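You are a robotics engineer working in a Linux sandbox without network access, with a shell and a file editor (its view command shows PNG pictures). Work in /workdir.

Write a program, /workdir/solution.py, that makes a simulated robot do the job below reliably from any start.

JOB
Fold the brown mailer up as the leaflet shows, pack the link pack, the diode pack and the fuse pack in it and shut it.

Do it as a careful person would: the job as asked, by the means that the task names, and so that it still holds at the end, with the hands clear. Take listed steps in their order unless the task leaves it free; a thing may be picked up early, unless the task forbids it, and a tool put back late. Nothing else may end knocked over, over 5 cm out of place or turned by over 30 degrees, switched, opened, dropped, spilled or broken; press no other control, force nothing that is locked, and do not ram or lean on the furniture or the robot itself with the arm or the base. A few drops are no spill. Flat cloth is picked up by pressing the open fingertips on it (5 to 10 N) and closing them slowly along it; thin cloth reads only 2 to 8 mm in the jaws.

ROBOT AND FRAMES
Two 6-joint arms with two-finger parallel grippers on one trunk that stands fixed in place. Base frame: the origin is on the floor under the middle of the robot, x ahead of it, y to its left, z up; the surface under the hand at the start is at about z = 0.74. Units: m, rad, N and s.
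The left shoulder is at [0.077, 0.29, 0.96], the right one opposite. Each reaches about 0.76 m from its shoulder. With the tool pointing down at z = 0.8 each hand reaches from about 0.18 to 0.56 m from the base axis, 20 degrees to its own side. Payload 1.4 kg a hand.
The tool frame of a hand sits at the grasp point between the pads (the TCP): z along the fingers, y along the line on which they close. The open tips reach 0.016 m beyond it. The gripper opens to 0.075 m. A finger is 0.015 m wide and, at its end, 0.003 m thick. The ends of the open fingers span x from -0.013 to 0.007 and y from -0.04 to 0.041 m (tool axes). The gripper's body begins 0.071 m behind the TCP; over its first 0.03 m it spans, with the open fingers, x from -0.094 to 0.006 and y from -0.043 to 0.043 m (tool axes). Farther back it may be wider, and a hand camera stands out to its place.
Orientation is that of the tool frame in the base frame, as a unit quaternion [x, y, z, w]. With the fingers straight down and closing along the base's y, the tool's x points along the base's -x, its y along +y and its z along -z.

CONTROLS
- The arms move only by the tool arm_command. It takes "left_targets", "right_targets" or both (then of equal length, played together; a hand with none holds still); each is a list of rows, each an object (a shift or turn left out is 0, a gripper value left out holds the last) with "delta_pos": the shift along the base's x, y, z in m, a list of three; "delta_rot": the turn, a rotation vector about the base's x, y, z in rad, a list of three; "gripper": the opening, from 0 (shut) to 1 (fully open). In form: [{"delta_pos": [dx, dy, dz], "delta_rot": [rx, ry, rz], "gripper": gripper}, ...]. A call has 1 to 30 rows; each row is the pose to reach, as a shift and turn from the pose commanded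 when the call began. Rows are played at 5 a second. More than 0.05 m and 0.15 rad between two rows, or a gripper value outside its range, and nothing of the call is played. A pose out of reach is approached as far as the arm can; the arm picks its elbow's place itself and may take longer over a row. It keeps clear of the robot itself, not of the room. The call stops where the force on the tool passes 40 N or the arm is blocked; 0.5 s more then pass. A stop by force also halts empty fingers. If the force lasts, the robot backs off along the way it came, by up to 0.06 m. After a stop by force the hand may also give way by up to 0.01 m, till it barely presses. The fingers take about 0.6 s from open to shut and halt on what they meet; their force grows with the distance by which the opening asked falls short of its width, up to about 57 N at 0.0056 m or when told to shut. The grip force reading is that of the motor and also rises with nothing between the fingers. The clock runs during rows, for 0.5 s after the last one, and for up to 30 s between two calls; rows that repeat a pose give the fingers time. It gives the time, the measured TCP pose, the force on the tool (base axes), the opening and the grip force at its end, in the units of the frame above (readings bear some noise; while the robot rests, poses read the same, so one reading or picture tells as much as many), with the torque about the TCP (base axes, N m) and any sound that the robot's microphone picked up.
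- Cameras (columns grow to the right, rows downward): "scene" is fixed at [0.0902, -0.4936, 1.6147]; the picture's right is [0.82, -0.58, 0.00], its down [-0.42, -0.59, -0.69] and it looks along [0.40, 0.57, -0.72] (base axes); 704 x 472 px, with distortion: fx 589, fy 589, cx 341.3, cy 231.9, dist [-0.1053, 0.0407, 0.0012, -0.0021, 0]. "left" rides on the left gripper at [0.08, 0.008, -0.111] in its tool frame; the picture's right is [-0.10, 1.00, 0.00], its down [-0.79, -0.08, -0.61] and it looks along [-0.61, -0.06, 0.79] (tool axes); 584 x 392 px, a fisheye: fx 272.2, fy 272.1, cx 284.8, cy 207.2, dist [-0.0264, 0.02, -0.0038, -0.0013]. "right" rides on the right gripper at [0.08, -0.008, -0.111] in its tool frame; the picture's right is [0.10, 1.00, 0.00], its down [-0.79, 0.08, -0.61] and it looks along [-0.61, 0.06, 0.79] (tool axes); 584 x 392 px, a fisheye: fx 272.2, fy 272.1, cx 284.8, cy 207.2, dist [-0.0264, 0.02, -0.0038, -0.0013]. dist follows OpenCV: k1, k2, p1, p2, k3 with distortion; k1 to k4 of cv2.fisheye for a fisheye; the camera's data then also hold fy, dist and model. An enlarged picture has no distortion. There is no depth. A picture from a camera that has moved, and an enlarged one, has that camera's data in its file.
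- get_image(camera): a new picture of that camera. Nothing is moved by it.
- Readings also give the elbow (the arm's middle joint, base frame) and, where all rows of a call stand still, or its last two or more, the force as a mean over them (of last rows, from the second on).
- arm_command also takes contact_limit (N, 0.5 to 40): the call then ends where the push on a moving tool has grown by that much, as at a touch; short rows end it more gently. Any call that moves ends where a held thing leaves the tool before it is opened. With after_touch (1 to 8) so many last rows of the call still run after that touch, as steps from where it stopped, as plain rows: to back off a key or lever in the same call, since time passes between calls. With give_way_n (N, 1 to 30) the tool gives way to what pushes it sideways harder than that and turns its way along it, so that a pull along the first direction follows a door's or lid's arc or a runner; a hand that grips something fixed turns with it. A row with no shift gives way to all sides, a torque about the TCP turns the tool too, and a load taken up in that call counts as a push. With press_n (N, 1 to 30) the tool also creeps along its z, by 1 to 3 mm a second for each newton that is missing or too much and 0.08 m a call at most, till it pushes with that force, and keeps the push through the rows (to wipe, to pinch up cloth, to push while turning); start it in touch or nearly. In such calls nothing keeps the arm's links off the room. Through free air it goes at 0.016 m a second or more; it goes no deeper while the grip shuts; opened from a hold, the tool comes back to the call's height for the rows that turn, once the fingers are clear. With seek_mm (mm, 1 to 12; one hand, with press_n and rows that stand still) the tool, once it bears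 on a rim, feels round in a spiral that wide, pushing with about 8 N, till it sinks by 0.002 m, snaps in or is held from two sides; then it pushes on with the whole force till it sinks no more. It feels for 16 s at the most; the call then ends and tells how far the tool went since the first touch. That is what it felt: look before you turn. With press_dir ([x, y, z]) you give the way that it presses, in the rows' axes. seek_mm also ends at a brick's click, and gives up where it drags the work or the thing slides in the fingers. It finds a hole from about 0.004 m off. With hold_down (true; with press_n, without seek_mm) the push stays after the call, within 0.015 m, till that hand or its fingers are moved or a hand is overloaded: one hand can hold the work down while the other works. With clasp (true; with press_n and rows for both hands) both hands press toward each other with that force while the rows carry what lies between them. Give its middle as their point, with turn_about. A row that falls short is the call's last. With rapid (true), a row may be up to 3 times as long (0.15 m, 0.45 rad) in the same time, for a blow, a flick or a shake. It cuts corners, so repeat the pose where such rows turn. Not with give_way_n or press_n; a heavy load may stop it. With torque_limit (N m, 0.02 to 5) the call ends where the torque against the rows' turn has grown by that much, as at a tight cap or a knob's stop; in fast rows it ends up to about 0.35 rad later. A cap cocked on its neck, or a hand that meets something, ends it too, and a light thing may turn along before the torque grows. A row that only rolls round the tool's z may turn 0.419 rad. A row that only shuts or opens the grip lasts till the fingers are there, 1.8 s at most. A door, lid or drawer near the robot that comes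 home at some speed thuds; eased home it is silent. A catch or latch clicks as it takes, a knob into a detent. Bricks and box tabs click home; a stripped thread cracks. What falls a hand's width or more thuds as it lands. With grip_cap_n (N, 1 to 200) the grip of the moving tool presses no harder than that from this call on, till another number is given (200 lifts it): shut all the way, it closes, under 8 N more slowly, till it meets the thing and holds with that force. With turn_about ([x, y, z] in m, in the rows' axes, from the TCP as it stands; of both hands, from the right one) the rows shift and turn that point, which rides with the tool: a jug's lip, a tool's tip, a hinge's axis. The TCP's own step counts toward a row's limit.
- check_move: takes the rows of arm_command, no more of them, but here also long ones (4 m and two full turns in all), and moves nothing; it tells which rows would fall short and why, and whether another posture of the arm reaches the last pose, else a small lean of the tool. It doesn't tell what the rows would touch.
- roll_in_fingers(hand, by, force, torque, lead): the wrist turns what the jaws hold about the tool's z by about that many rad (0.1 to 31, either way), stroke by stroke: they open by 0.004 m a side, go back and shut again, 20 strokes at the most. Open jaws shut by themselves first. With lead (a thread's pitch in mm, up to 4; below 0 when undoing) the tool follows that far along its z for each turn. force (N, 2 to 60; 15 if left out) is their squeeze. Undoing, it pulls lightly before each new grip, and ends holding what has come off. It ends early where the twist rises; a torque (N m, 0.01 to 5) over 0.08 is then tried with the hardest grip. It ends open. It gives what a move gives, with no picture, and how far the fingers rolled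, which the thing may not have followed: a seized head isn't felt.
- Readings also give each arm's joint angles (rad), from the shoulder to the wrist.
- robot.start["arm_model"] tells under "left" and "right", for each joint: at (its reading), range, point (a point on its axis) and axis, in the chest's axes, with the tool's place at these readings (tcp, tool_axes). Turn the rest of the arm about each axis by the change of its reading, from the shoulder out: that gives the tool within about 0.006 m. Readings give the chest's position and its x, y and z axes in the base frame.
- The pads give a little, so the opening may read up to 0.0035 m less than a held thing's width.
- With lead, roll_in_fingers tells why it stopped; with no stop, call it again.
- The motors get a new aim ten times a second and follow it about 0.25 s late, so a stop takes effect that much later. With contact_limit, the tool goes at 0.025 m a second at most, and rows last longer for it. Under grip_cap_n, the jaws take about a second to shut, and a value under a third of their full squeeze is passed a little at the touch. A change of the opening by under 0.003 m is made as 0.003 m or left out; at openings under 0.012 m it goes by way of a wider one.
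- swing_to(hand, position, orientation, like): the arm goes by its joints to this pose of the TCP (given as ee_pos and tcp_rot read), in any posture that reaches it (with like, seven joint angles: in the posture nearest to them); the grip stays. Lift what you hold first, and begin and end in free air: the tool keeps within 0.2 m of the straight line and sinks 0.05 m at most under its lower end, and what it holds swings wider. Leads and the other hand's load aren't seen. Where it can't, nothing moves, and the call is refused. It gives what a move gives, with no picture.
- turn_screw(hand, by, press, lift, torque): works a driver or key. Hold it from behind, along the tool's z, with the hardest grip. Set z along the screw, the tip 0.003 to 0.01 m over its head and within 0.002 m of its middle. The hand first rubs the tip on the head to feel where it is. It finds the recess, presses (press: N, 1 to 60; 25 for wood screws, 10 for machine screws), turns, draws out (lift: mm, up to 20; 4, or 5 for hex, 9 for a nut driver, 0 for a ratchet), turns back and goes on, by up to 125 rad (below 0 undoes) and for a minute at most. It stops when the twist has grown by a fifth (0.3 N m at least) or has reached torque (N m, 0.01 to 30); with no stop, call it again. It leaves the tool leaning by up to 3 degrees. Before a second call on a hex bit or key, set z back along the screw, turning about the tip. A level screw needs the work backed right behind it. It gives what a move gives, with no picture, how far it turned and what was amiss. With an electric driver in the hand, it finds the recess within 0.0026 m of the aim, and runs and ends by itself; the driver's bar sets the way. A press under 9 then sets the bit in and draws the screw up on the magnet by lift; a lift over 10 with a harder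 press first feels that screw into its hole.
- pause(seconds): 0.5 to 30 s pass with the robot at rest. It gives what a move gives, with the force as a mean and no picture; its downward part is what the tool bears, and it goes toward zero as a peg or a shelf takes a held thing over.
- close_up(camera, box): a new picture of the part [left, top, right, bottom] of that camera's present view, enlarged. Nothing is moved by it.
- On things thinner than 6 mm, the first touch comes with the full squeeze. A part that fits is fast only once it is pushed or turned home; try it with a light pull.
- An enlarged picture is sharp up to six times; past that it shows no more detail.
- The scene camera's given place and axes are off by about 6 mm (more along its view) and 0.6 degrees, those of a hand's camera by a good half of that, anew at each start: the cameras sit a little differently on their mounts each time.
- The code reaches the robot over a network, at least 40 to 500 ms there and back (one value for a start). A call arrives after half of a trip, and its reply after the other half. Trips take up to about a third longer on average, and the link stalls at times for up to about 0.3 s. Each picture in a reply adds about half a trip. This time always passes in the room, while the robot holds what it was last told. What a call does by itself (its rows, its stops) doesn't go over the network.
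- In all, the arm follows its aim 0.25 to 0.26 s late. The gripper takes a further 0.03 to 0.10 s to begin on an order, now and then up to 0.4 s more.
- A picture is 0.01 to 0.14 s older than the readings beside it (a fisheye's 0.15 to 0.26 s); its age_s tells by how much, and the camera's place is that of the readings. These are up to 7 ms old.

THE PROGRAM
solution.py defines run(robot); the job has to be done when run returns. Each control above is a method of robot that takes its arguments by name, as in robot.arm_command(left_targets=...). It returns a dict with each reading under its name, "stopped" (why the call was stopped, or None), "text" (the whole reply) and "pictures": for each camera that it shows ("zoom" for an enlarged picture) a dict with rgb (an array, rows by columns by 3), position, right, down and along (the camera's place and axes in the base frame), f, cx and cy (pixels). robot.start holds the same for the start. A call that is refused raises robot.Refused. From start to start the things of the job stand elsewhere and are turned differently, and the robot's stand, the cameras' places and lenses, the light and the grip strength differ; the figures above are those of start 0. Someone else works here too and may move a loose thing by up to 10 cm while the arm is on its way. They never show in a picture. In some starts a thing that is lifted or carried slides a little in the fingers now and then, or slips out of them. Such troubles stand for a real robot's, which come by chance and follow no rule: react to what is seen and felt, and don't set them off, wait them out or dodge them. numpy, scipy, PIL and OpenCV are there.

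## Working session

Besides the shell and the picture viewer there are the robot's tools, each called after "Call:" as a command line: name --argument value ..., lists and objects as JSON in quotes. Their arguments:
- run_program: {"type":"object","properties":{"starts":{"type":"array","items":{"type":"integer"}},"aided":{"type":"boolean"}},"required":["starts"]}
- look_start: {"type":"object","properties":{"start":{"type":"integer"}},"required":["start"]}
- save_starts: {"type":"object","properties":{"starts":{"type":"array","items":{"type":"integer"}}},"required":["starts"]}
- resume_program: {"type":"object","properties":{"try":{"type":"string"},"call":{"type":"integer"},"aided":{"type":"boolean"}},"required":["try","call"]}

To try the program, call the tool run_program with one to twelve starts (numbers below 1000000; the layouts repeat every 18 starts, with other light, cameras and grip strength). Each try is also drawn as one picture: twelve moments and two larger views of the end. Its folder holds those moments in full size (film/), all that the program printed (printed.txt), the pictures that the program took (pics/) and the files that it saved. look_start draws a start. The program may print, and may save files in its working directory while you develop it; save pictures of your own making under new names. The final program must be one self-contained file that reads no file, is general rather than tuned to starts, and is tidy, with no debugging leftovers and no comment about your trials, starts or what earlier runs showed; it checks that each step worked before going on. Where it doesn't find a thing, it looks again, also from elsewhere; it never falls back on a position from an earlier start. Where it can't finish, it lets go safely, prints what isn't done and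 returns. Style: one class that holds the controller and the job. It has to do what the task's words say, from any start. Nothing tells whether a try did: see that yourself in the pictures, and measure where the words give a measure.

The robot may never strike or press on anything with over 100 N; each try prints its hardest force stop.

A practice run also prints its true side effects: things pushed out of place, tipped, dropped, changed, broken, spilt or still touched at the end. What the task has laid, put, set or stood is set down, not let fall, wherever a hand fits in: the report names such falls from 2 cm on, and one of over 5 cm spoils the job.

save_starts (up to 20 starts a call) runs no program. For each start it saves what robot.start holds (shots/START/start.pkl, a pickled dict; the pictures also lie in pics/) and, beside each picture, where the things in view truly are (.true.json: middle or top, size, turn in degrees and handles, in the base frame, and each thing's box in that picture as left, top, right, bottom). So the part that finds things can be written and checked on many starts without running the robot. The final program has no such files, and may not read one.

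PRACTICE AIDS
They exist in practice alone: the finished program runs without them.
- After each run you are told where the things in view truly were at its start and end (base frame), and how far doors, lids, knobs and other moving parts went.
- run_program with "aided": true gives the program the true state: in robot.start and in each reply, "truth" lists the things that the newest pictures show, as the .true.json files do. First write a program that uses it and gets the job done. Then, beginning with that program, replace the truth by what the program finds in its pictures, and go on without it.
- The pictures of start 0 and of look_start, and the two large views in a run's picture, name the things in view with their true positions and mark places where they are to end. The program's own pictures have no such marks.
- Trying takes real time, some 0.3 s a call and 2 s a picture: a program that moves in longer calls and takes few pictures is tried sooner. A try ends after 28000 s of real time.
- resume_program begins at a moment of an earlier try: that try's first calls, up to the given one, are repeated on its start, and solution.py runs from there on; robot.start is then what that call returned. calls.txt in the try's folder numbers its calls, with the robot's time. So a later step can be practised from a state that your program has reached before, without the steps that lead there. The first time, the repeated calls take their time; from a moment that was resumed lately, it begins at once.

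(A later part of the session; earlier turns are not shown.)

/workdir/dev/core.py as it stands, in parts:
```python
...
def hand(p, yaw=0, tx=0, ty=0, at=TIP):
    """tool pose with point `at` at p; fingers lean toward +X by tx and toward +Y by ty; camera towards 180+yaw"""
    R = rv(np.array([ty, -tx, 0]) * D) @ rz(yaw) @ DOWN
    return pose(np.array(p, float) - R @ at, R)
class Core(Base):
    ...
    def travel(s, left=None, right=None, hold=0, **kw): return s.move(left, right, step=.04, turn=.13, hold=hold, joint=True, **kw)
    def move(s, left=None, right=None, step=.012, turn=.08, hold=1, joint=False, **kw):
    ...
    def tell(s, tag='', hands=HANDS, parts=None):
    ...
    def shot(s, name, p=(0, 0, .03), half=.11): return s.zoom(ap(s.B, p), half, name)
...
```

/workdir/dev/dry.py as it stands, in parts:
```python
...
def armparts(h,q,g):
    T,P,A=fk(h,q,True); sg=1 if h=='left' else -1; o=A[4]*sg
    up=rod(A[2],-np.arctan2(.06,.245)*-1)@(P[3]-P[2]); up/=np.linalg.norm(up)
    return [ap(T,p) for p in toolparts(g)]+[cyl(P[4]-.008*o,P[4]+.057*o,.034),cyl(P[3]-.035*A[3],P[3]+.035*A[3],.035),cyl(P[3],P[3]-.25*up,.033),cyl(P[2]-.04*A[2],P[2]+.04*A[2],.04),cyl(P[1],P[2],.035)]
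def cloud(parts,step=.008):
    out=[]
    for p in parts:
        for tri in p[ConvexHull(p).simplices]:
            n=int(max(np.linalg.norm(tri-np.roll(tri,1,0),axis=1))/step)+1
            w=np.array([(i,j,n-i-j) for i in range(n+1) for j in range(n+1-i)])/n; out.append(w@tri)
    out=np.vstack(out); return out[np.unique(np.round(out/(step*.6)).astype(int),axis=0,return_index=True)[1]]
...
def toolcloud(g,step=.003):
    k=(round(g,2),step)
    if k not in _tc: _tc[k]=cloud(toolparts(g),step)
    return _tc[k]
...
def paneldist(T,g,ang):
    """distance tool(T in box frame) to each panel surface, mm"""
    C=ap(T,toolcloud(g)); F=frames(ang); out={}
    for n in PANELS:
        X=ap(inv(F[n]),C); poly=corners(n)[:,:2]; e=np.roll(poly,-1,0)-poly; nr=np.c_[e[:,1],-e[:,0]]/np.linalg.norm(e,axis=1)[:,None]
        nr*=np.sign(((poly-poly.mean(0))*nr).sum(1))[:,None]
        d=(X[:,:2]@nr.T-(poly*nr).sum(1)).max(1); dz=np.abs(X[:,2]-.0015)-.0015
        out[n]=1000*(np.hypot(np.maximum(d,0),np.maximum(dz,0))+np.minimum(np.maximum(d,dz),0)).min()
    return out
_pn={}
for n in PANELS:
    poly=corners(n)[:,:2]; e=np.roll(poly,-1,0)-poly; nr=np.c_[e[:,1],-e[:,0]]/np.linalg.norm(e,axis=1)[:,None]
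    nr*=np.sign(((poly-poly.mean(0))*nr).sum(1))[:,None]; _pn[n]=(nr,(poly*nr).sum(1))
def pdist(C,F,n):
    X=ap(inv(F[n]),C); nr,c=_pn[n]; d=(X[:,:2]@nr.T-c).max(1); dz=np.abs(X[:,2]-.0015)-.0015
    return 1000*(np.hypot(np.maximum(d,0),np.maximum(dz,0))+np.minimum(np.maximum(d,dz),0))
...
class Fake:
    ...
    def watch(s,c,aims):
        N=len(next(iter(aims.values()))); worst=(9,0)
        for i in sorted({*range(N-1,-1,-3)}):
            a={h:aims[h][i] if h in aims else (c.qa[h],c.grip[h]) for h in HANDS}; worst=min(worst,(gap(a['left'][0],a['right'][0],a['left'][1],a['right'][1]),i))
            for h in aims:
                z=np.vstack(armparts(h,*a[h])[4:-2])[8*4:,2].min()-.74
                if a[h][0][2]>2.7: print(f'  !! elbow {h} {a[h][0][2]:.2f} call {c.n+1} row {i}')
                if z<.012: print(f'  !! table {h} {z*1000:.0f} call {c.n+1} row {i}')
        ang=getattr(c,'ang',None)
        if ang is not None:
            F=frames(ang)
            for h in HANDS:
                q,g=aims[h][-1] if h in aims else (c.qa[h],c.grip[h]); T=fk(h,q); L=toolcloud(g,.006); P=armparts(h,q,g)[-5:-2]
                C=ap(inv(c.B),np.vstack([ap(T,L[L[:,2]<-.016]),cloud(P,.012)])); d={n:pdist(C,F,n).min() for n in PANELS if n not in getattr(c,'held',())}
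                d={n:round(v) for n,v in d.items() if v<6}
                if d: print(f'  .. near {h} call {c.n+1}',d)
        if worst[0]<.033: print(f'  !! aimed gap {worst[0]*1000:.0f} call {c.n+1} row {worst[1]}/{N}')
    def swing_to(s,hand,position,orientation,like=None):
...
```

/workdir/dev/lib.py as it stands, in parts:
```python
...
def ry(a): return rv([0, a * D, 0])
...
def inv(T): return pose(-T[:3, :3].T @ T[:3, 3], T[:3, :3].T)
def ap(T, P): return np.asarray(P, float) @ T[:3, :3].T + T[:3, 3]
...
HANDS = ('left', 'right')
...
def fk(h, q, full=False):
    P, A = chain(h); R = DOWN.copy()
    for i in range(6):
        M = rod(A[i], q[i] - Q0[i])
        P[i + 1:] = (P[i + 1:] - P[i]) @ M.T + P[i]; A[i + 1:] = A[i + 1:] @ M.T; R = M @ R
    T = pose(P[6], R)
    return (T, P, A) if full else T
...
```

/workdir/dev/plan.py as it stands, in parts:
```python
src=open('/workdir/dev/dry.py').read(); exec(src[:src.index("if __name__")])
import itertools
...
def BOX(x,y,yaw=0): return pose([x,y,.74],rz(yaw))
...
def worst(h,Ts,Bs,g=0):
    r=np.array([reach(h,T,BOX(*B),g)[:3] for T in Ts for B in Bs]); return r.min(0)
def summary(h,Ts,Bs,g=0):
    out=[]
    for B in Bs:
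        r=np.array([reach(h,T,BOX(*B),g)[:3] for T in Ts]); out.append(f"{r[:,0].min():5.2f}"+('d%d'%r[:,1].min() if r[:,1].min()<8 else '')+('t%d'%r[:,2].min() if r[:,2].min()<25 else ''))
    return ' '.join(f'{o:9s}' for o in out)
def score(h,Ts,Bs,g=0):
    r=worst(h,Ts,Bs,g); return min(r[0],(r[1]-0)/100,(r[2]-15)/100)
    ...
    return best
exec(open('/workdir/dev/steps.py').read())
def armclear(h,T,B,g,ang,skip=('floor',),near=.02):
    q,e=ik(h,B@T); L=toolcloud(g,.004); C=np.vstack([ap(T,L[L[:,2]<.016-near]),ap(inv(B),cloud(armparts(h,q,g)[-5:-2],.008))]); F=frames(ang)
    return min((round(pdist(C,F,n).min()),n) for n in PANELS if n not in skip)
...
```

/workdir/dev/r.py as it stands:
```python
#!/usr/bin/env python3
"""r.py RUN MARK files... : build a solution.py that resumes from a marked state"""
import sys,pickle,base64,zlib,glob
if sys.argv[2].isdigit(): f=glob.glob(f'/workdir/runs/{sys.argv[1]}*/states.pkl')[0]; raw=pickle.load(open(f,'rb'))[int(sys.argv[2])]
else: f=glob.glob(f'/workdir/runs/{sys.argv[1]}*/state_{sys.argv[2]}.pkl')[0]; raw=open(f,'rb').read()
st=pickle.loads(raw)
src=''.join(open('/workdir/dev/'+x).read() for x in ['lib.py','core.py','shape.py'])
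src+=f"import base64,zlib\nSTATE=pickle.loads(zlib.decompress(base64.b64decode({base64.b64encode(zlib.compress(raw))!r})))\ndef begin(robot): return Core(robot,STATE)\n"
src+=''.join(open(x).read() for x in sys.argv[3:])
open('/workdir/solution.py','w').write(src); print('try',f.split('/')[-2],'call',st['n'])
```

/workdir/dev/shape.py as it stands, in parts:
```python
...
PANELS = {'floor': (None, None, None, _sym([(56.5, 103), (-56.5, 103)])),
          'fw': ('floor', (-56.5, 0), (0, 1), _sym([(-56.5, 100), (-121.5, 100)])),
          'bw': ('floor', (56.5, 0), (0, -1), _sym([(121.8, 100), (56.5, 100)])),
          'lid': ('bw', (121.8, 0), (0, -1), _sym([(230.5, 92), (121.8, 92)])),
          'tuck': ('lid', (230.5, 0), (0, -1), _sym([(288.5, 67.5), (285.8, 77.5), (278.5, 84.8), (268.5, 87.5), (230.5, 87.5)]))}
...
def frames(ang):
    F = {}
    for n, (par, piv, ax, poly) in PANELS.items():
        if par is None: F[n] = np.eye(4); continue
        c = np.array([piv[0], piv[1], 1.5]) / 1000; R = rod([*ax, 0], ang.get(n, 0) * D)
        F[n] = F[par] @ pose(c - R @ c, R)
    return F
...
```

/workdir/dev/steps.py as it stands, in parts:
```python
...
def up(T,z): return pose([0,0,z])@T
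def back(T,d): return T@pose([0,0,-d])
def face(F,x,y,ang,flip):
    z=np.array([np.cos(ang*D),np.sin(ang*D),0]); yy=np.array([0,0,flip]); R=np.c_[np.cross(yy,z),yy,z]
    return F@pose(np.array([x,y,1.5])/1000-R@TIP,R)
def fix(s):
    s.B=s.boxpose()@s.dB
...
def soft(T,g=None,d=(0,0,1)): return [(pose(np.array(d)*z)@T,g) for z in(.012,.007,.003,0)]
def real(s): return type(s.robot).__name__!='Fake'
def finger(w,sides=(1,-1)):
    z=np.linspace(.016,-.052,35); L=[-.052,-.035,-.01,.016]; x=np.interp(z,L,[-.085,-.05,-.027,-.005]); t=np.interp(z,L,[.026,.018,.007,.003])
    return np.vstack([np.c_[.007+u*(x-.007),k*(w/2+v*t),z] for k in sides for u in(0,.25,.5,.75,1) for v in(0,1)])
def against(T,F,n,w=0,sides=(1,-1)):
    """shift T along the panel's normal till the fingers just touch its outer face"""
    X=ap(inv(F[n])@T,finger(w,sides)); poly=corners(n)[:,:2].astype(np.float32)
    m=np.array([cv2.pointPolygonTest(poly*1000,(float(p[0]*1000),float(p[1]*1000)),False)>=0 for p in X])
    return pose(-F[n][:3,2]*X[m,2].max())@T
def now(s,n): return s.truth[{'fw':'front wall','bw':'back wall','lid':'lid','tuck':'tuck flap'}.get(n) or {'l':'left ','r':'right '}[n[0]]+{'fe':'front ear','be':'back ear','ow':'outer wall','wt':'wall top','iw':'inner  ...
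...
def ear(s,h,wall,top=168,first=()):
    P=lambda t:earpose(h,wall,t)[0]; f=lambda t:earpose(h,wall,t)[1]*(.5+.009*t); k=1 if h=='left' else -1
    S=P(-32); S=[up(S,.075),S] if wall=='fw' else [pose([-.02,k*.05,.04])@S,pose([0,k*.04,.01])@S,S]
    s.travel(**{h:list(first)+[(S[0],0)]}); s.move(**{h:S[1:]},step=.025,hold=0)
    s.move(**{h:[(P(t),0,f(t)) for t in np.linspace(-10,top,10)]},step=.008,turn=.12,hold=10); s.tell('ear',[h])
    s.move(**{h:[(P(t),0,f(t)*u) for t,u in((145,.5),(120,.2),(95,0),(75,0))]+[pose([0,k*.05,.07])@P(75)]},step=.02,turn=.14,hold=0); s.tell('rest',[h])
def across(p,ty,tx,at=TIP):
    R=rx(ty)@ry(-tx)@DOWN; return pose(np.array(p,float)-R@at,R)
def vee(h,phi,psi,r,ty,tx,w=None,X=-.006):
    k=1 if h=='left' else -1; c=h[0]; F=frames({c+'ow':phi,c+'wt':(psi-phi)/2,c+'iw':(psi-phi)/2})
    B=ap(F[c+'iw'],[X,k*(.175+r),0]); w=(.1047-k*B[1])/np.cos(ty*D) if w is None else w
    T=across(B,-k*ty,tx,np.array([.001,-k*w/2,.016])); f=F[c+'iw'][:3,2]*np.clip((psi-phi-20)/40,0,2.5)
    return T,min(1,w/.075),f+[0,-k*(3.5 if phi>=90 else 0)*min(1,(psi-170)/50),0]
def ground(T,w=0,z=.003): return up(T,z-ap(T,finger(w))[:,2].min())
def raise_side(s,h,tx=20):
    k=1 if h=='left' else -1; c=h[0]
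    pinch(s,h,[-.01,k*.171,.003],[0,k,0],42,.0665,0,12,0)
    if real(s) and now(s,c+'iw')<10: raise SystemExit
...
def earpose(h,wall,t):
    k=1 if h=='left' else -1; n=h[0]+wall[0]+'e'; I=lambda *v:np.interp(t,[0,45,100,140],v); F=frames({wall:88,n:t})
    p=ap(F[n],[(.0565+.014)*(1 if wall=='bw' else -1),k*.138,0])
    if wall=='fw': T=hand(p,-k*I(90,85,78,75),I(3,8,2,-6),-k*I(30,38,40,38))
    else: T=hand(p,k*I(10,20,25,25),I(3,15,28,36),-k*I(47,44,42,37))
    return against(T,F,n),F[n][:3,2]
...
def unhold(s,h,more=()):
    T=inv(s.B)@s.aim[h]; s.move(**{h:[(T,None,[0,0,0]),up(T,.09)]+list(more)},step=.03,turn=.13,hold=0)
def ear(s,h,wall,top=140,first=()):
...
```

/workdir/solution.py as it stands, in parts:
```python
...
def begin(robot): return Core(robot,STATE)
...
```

```bash
cd /workdir; cut -c1-220 runs/036_start0/printed.txt | tail -14; cat dev/e23.py
```

```text
#87 set r tip=[-15.7 -211.4 2. ] e=[-0.5 -1. 0.6] F=[0.3 0.1 -10.4] w=74.6,0.1 box=[1 0],0,t0 lfe=-14 fw=76 lwt=-1 rfe=97 lbe=-1 bw=64
#88 shut r tip=[-16.1 -209.9 0.8] e=[-0.9 -4. -0.8] F=[0.2 1.1 -17.5] w=66.2,7.7 box=[1 0],0,t0 lfe=-14 fw=76 lwt=-1 rfe=97 lbe=-1 bw=64 riw=1
#89 roll r tip=[-16.7 -196.7 22. ] e=[-1.5 1. -3.8] F=[1.3 2.8 -14.7] w=58.2,13.9 box=[1 0],0,t0 lfe=-14 fw=76 lwt=-1 rfe=97 lbe=-1 bw=64 riw=43 rbe=116
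#91 rest r tip=[-16.7 -185.1 78.6] e=[2.6 2.7 0.3] F=[-0.4 -0.2 0.4] w=74.9,0.0 box=[1 0],0,t0 lfe=-14 fw=76 lwt=-1 rfe=97 lbe=-1 bw=64 rwt=-1 riw=14 rbe=98
#93 under r tip=[-6.6 -250.3 5.3] e=[-0.6 -0.3 -1.7] F=[0. 0. 0.2] w=0.0,0.1 box=[1 0],0,t0 lfe=-14 fw=76 lwt=-1 liw=1 lbe=-1 bw=63 rwt=-1 riw=14
#94 108 r tip=[-5.2 -149.6 95.6] e=[0.8 8.2 7.9] F=[0.3 0.5 -1.7] w=40.0,0.0 box=[1 0],0,t0 lfe=-14 fw=76 lwt=-1 rfe=97 lbe=-1 row=62 rwt=8 riw=32 rbe=98 rlw=44
#95 155 r tip=[-10. -121.2 72.2] e=[-4. 1.5 -1.7] F=[1.5 3. -6.2] w=74.9,0.1 box=[1 0],0,t0 lfe=-14 fw=76 lwt=-1 rfe=108 lbe=-1 row=94 rwt=10 riw=33 rbe=99 rlw=44
#97 185 r tip=[-8.4 -78.7 56.1] e=[-2.4 1.3 -1.2] F=[0.9 1.4 -3.2] w=53.8,0.2 box=[1 0],0,t0 lfe=-14 fw=73 lwt=-1 rfe=139 lbe=-1 row=100 rwt=49 riw=40 rbe=117 rlw=45
#98 230 r tip=[-6. -74. 51.] e=[-0. 12.1 19.8] F=[4. 5.4 -15.3] w=44.8,7.5 box=[2 3],1,t0 lfe=-14 fw=72 low=1 lwt=-1 rfe=142 lbe=-1 row=101 rwt=36 riw=65 rbe=115 rlw=45
#99 255 r tip=[-4. -71.8 53.7] e=[2. 22.3 30.1] F=[4.6 2.5 -14.2] w=43.5,6.0 box=[2 3],1,t0 lfe=-14 fw=72 low=1 lwt=-1 rfe=141 lbe=-1 row=101 rwt=36 riw=67 rbe=115 rlw=45
#100 squeeze r tip=[-5.6 -71.9 54. ] e=[0.4 27.9 32.4] F=[4.4 0.2 -12.5] w=41.9,25.5 box=[2 3],1,t0 lfe=-14 fw=72 low=1 lwt=-1 rfe=140 lbe=-1 row=101 rwt=31 riw=72 rbe=114 rlw=45
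{}
#101 free r tip=[-6.6 -94.3 97. ] e=[-0.6 5.5 5.4] F=[-0.6 -0.5 1.8] w=36.8,0.1 box=[2 3],1,t0 lfe=-14 fw=71 low=1 lwt=-1 rfe=97 lbe=-1 row=78 rwt=28 riw=47 rbe=98 rlw=45
[-0.1, 0.3, 7.3]
def main(robot):
    s=begin(robot); fix(s); s.ang={'fw':76,'bw':64,'lid':5,'rlw':44,'rfe':97,'rbe':97}; s.held=('riw','row','rwt')
    s.move(left=(up(inv(s.B)@s.aim['left'],.003),0,[0,0,-10])); print(s.r['left_contact_force'])
    raise_side(s,'right'); roll_side(s,'right'); print(s.r['left_contact_force'])
```

```bash
cd /workdir; python3 - <<'EOF'
s=open('dev/dry.py').read()
a=s.index("            F=frames(ang)\n            for h in HANDS:\n                q,g=aims"); b=s.index("        if worst[0]<.033")
s=s[:a]+'''            F=frames(ang)
            for h in aims:
                d={}
                for i in range(N-1,-1,-2):
                    q,g=aims[h][i]; T=fk(h,q); L=toolcloud(g,.006); P=armparts(h,q,g)[-5:-2]
                    C=ap(inv(c.B),np.vstack([ap(T,L[L[:,2]<-.016]),cloud(P,.015)]))
                    for n in PANELS:
                        if n not in getattr(c,'held',()): d[n]=min(d.get(n,(99,0)),(round(pdist(C,F,n).min()),i))
                d={n:v for n,v in d.items() if v[0]<7}
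                if d: print(f'  .. near {h} call {c.n+1} /{N}',d)
'''+s[b:]
open('dev/dry.py','w').write(s)
s=open('dev/steps.py').read()
s=s.replace("else: T=hand(p,k*I(10,20,25,25),I(3,15,28,36),-k*I(47,44,42,37))","else: T=hand(p,k*I(20,32,42,45),I(2,21,32,40),-k*I(43,42,40,38))")
s+='''
MIR=np.diag([1,-1,1,1.])
def sided(h,T): return T if h=='right' else MIR@T@MIR
def lidgrip(h,a,g=0,x=162,y=83,ang=122): return sided(h,face(frames({'bw':a,'rlw':g})['rlw'],x,-y,ang,1))
def takelid(s,h,first=(),V=11):
    T=lidgrip(h,88); s.held=(h[0]+'lw','lid')
    s.travel(**{h:list(first)+[(back(T,.1),.6)]}); s.move(**{h:[back(T,.02),T]},step=.025); s.tell('round',[h])
    s.move(**{h:(T,0)},hold=3,grip_cap_n=200); s.tell('lid',[h])
    o=HANDS[h=='left']; U=inv(s.B)@s.aim[o]
    s.move(**{h:(T,0,[0,0,-V]),o:(U,0,[0,0,0])},hold=0); s.held=('llw','rlw','lid')
    s.move(**{o:[(U,.5)]*3+[(back(U,.1),.5)]},step=.025,hold=0); s.tell('swap'); s.held=()
def roll_side(s,h,tx=30):
    k=1 if h=='left' else -1; c=h[0]; X=-.006; s.held=(c+'ow',c+'wt',c+'iw')
    G=lambda y,z,ty=52:ground(across([X,k*y,0],-k*ty,tx*.4),0,z)
    def P(phi,psi,r,ty,w,f):
        F=frames({c+'ow':phi,c+'wt':(psi-phi)*.4,c+'iw':(psi-phi)*.6})
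        T=across(ap(F[c+'iw'],[X,k*(.175+r),0]),-k*ty,tx*np.interp(psi,[40,110],[.4,1]),np.array([.001,-k*w/2,.016]))
        return against(T,F,c+'iw',w,(-k,)),w/.075,F[c+'iw'][:3,2]*f+[0,-k*.5,0]
    s.travel(**{h:[(G(.255,.07,25),0),(G(.258,.03),0)]}); s.move(**{h:soft(G(.25,.004),0)},step=.02,hold=0); s.tell('under',[h])
    s.move(**{h:[(G(.222,.004),0,[0,-k*.8,.5])]+[P(*a) for a in((8,30,.047,52,0,.5),(22,52,.045,48,0,.8),(40,80,.044,40,0,1.1),(58,106,.042,32,.04,1.3))]},step=.01,hold=0); s.tell('106',[h])
    s.move(**{h:[P(*a) for a in((76,128,.042,27,.075,1.3),(88,150,.043,25,.075,1.5))]},step=.01); s.tell('150',[h]); s.shot('v150',(0,k*.05,.04),.14)
    s.move(**{h:[vee(h,90,185,.043,25,tx)]},step=.007); s.tell('185',[h])
    s.move(**{h:[vee(h,*a) for a in((90,205,.043,22,tx),(90,230,.044,15,tx))]},step=.007); s.tell('230',[h])
    s.move(**{h:[vee(h,*a) for a in((90,245,.045,8,tx),(90,255,.045,4,tx))]},step=.008); s.tell('255',[h])
    T=vee(h,90,270,.045,0,tx)[0]; s.move(**{h:(T,0,[0,0,0])},hold=6,grip_cap_n=30); s.tell('squeeze',[h]); print([l for l in s.last['text'].split('\\n') if 'click' in l or 'sound' in l])
    s.move(**{h:[(T,.5)]*4+[(up(T,.07),.5)]},step=.025); s.tell('free',[h]); s.shot('side',(0,k*.05,.04),.14); s.ang.update({c+'ow':90,c+'wt':90,c+'iw':90}); s.held=()
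'''
open('dev/steps.py','w').write(s)
EOF
cat > dev/e25.py <<'EOF'
def main(robot):
    s=begin(robot); fix(s); h='right'; s.ang=dict(fw=88,bw=84); s.held=('rlw','lid')
    f=lambda a:ry(-a)@[0,0,1.5]
    W=lambda a,g:lidgrip(h,a,g,172,102,106)
    s.move(right=(W(80,10),0,f(80))); s.tell('a80',[h])
    s.move(right=[(W(80,10),.2,f(80))]*2+[(lidgrip(h,82,8),.2),(lidgrip(h,82,0),.2)],step=.012); s.tell('deep',[h])
    s.move(right=(lidgrip(h,82,0),0),hold=3,grip_cap_n=200); s.move(right=(lidgrip(h,84),0,[-2,0,-11])); s.tell('press',[h])
    s.held=('floor',); unhold(s,'left',[hand([-.05,.2,.12],-60,10,-25)]); s.tell('alone',[h]); s.held=('rlw','lid'); s.ang['bw']=120
    s.move(right=[(lidgrip(h,a),0,[x,0,-12]) for a,x in((100,-1.5),(120,0))],step=.008,hold=12); s.tell('a120',[h])
    s.move(right=(lidgrip(h,88),0,[-.5,0,-11]),step=.012); s.tell('a88',[h]); s.ang['bw']=88; fix(s); s.tell('fixed',[h])
    ear(s,'left','bw'); ear(s,'left','fw'); s.shot('ears',(0,0,.05),.2); fix(s)
    takelid(s,'left'); fix(s)
    ear(s,'right','bw'); ear(s,'right','fw'); s.shot('ears2',(0,0,.05),.2); fix(s)
    if real(s) and min(now(s,'fw'),now(s,'rfe'),now(s,'rbe'))<60: return
    s.held=('riw',); raise_side(s,'right'); roll_side(s,'right')
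EOF
python3 dev/r.py 031 44 dev/steps.py dev/e25.py && time python3 dev/dry.py 0
```

```text
try 031_start0 call 44
  .. near left call 49 /17 {'fw': (-1, 0)}
  .. near left call 60 /2 {'lfe': (4, 1)}
  .. near left call 61 /29 {'lfe': (4, 26), 'llw': (4, 4)}
  .. near left call 63 /7 {'lfe': (5, 0)}
  .. near left call 72 /2 {'tuck': (2, 1), 'llw': (6, 1)}
  .. near left call 73 /28 {'fw': (1, 5), 'tuck': (2, 27), 'llw': (6, 27)}
  .. near right call 80 /3 {'rlw': (-1, 0)}
  .. near right call 90 /2 {'rfe': (4, 1)}
  .. near right call 91 /29 {'rfe': (3, 26), 'rlw': (4, 4)}
  .. near right call 93 /7 {'rfe': (5, 0)}
  .. near right call 102 /2 {'tuck': (-1, 1)}
  .. near right call 103 /28 {'fw': (1, 5), 'tuck': (-1, 27)}
  .. near right call 107 /12 {'rlw': (-1, 11)}
  .. near right call 108 /4 {'rlw': (-1, 1)}
  .. near right call 109 /7 {'rlw': (-1, 0)}
[-0.01  -0.171  0.003] 0.075
  .. near right call 110 /4 {'rlw': (1, 1)}
  .. near right call 112 /15 {'bw': (-1, 12), 'lid': (-1, 8), 'tuck': (-1, 4), 'rfe': (-1, 10), 'rbe': (-1, 12), 'rlw': (-1, 2)}
  .. near right call 114 /14 {'bw': (-1, 1), 'lid': (-1, 1), 'tuck': (-1, 11), 'rfe': (-1, 1), 'rbe': (-1, 1), 'rlw': (-1, 1)}
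  .. near right call 115 /13 {'lid': (-1, 0), 'tuck': (-1, 0), 'rlw': (-1, 0)}
  .. near right call 121 /4 {'rfe': (4, 3)}
  .. near right call 122 /3 {'rfe': (-1, 2)}
  .. near right call 123 /1 {'rfe': (-1, 0)}
[]
dry ok, t= 177
real	0m8.772s
user	0m8.810s
sys	0m0.088s
```

```bash
cd /workdir; cat > /tmp/s2.py <<'EOF'
exec(open('/workdir/dev/plan.py').read())
Bs=[(.35,.02,0),(.385,.02,0),(.35,.09,0),(.385,.09,0)]
for ang in(70,80,90,100):
  print(ang)
  for a,g in((-5,30),(-5,40),(10,30),(25,28),(45,25),(60,20),(72,15),(80,12)):
    T=face(frames({'bw':max(a,8),'lid':a-max(a,8),'rlw':g})['rlw'],178,-112,ang,1)
    print('  ',a,g,summary('right',[T,back(T,.05)] if a<0 else [T],Bs,.7 if a<0 else 0))
Bs=[(.36,.02),(.385,.02),(.36,.09),(.385,.09)]
def ev(t,yaw,tx,ty,r=.138,hh=.014):
    k=-1;h='right'; n='rfe'; wall='fw'; ang={'fw':86,'bw':88,n:t,'lid':0,'rbe':82}; F=frames(ang)
    p=ap(F[n],[-(.0565+hh),k*r,0])
    T=against(hand(p,-k*yaw,tx,-k*ty),F,n)
    X=ap(inv(F[n])@T,finger(0)); m=pdist(ap(T,finger(0)),F,n); c=X[np.argmin(m)]
    if abs(c[1])<.128 or (-c[0]>.0565+.026 and t>50): return
    M=np.diag([1,-1,1,1.]); TL=M@T@M
    sc=min(score('right',[T],Bs),score('left',[TL],Bs))
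    if sc<-.1: return
    cl=min(armclear(hh_,TT,BOX(.37,.05),0,ang,skip=[p for p in PANELS if p not in(hh_[0]+'lw','lid','tuck','fw')],near=0) for hh_,TT in(('right',T),('left',TL)))
    return cl,round(float(sc),2),np.round([abs(c[0])*1000-56.5,abs(c[1])*1000-100]).astype(int).tolist()
for t in(-25,10,45,75,105,140):
    R=[]
    for yaw in(30,50,70,90,110):
      for tx in(-10,0,10,20):
        for ty in(30,40,50):
          try: cl,sc,c=ev(t,yaw,tx,ty)
          except Exception: continue
          R.append((min(cl[0]/100,sc+.05),yaw,tx,ty,cl,sc,c))
    R.sort(reverse=True); print(t,*[r[1:] for r in R[:5]],sep='\n    ')
EOF
time python3 /tmp/s2.py
```

```text
70
   -5 30  0.60      0.59      0.69      0.56    
   -5 40  0.77      0.54      0.71      0.49    
   10 30  0.67      0.66      0.80      0.78    
   25 28  0.58      0.65      0.55      0.66    
   45 25  0.02t11   0.14t11   0.06t11   0.17t11 
   60 20 -0.44t-19 -0.32t-16 -0.33t-23 -0.21t-16
   72 15 -0.80t-38 -0.68t-37 -0.61t-49 -0.50t-44
   80 12 -1.02t-45 -0.90t-46 -0.78t-63 -0.67t-59
80
   -5 30  0.52      0.27      0.51      0.27    
   -5 40  0.46      0.22      0.42      0.18    
   10 30  0.57      0.57      0.67      0.55    
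   25 28  0.56      0.55      0.69      0.67    
   45 25  0.49      0.52      0.45      0.56    
   60 20  0.03t16   0.14t16   0.06t16   0.17t16 
   72 15 -0.36t-9  -0.25t-5  -0.24t-9  -0.13t-2 
   80 12 -0.62t-23 -0.50t-21 -0.41t-26 -0.30t-19
90
   -5 30  0.07     -0.21      0.15     -0.13    
   -5 40  0.06     -0.22      0.08     -0.20    
   10 30  0.47      0.22      0.47      0.23    
   25 28  0.51      0.50      0.60      0.57    
   45 25  0.48      0.48      0.62      0.61    
   60 20  0.41      0.40      0.54      0.55    
   72 15  0.32      0.31      0.28      0.38    
   80 12  0.14      0.25      0.12      0.23    
100
   -5 30 -0.44     -0.75     -0.37     -0.68    
   -5 40 -0.41     -0.72     -0.40     -0.71    
   10 30  0.08     -0.20      0.10     -0.18    
   25 28  0.47      0.22      0.48      0.23    
   45 25  0.49      0.49      0.59      0.58    
   60 20  0.43      0.42      0.56      0.54    
   72 15  0.36      0.35      0.52      0.49    
   80 12  0.32      0.31      0.49      0.47    
-25
    (110, -10, 30, (26, 'fw'), 0.26, [48, 47])
    (90, 0, 40, (23, 'fw'), 0.18, [47, 51])
    (70, 0, 40, (20, 'fw'), 0.23, [51, 44])
    (110, 0, 30, (31, 'fw'), 0.14, [47, 50])
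    (90, -10, 40, (19, 'fw'), 0.23, [49, 48])
10
    (30, -10, 50, (44, 'fw'), 0.35, [47, 50])
    (50, 0, 40, (32, 'fw'), 0.36, [47, 48])
    (70, 0, 40, (31, 'fw'), 0.3, [53, 41])
    (30, 0, 50, (40, 'fw'), 0.26, [47, 50])
    (90, 0, 40, (30, 'fw'), 0.3, [54, 35])
45
    (30, 10, 40, (31, 'llw'), 0.39, [46, 51])
    (70, 10, 40, (28, 'fw'), 0.28, [48, 46])
    (70, 0, 40, (28, 'llw'), 0.32, [46, 49])
    (90, 0, 40, (27, 'fw'), 0.32, [51, 41])
    (30, 10, 30, (27, 'llw'), 0.36, [48, 48])
75
    (50, 20, 40, (25, 'llw'), 0.19, [19, 38])
    (30, 20, 40, (23, 'llw'), 0.25, [18, 40])
    (70, 20, 40, (20, 'fw'), 0.18, [18, 35])
    (110, 0, 40, (18, 'fw'), 0.18, [18, 38])
    (30, 10, 50, (16, 'llw'), 0.2, [19, 41])
105
    (70, 10, 40, (21, 'fw'), 0.29, [18, 39])
    (50, 20, 40, (17, 'fw'), 0.19, [19, 40])
    (110, 0, 50, (14, 'fw'), 0.06, [18, 34])
    (90, 0, 50, (21, 'llw'), 0.06, [19, 36])
    (30, 20, 50, (16, 'llw'), 0.04, [12, 32])
140
    (90, 0, 50, (12, 'fw'), 0.05, [19, 39])
    (70, 0, 50, (10, 'llw'), 0.05, [19, 41])
    (50, 10, 50, (8, 'fw'), 0.06, [11, 33])
    (70, 10, 50, (6, 'fw'), 0.01, [19, 41])
    (70, 0, 40, (3, 'tuck'), 0.33, [18, 42])
real	0m16.539s
user	0m15.885s
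sys	0m0.764s
```

```bash
cd /workdir; tail -14 runs/022_start0/solution.py | cut -c1-250; cut -c1-200 runs/022_start0/printed.txt | head -12; cat runs/022_start0/calls.txt | head -14 | cut -c1-100
```

```text
    for a,b,g,f in[(125,-8,-7,3.2),(137,-17,-10,4),(147,-28,-12,5.5)]:
        s.move(right=(wing(a,b,g),0,push(a,f))); s.tell(f'a{a}',['right'])
    s.move(right=(wing(147,-28,-12),0,s.need('right')),hold=2); s.tell('more',['right'])
    s.move(right=[(wing(120,-20,-8),0,push(120,2)),(wing(87,-10,-3),0,push(87,0,2))]); s.tell('back',['right'])
    T=wing(87,-10,-3); s.move(right=[(T,.5,[0,0,0])]*3+[(back(T,.06),.5)],step=.02); s.tell('free',['right'])
def main(robot):
    s=begin(robot); s.dB=inv(s.boxpose())@s.B
    drag(s,.375,.04); fix(s)
    s.move(left=hand([-.06,.22,.16],-40,15,-20),step=.035,turn=.13,hold=0)
    pinch(s,'right',[-.052,-.06,.003],[-1,0,0],42,.069,90,0,20); fix(s)
    pinch(s,'right',[.053,-.118,.003],[1,0,0],62,.065,90,0,0); fix(s)
    s.shot('a',half=.16)
    s.move(right=(hand([.06,-.2,.16],45,0,30),1),step=.035,turn=.13,hold=0)
    backwall(s,30); s.shot('b',half=.2)
#3 on l tip=[-4.5 134.9 2.3] e=[-4.5 -0.1 -0.7] F=[0.4 -0.8 -5.2] w=0.0,43.6 r tip=[-3.1 -138.7 2.6] e=[-3.1 -3.7 -0.4] F=[0.1 0.9 -5. ] w=0.0,40.6 box=[3 1],0,t0
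#4 dragged l tip=[-53.9 129.4 2.9] e=[1.6 4.2 -0.1] F=[0.1 -0.5 -3.3] w=0.0,43.5 r tip=[-28.5 -146. 3.7] e=[-1.2 -2.6 0.7] F=[-0.1 0.7 -3. ] w=0.0,40.1 box=[-28 -6],4,t0
#5 off l tip=[-47.2 128.5 105.1] e=[8.2 3.3 2.1] F=[-1.3 0.1 1.2] w=0.0,43.9 r tip=[-22.1 -139.3 108. ] e=[5.1 4. 5. ] F=[-0.7 -0.6 0.7] w=0.0,39.9 box=[-28 -6],4,t0
#8 over r tip=[-91.9 -60.9 10.7] e=[-1.4 -0.9 -2.3] F=[0. 0. -0.1] w=74.9,0.0 box=[3 1],-0,t0
#10 shut r tip=[-94.8 -63.4 0.9] e=[-7.3 -3.4 -0.2] F=[0.6 0.9 -19.2] w=66.2,8.1 box=[1 1],-0,t0
#11 roll r tip=[-82.1 -64.5 20.9] e=[-4.7 -4.5 -4.9] F=[4.2 1.2 -13.4] w=60.8,13.1 box=[2 1],-0,t0 fw=44
#12 rest r tip=[-66.7 -63.9 76.9] e=[1.3 3. -0.8] F=[0.4 -0.8 1.5] w=74.9,0.2 box=[2 1],-0,t0 fw=17
#14 over r tip=[90.8 -117.1 13.6] e=[-0.7 0.9 0.6] F=[0.1 -0.3 -1.2] w=74.9,0.0 box=[3 1],-0,t0
#16 shut r tip=[91.7 -116. -1.6] e=[5.2 2. -2.9] F=[-0. 0.4 -13.2] w=45.4,0.0 box=[2 2],-0,t0
#17 roll r tip=[58.4 -115.9 -1.1] e=[-5.7 2.1 -25.1] F=[-5.4 -1.4 -11.1] w=0.0,8.2 box=[0 2],-1,t0 fw=17
#18 rest r tip=[56.2 -110.9 88.1] e=[2.7 7.1 6.7] F=[-0.8 -0.5 -0.2] w=74.6,0.1 box=[-1 2],-1,t0 fw=17
#22 round r tip=[150.3 -108.6 63.3] e=[-1.7 0.7 -0.3] F=[0.1 -0. 0.1] w=74.6,0.0 box=[3 1],-0,t0
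1 1.0 s swing_to
2 2.6 s swing_to
3 5.4 s arm_command
4 8.8 s arm_command
5 10.7 s arm_command
6 12.9 s arm_command
7 16.0 s arm_command
8 17.9 s arm_command
9 20.7 s arm_command
10 22.6 s arm_command
11 26.7 s arm_command
12 30.0 s arm_command
13 32.0 s arm_command
14 33.9 s arm_command
```

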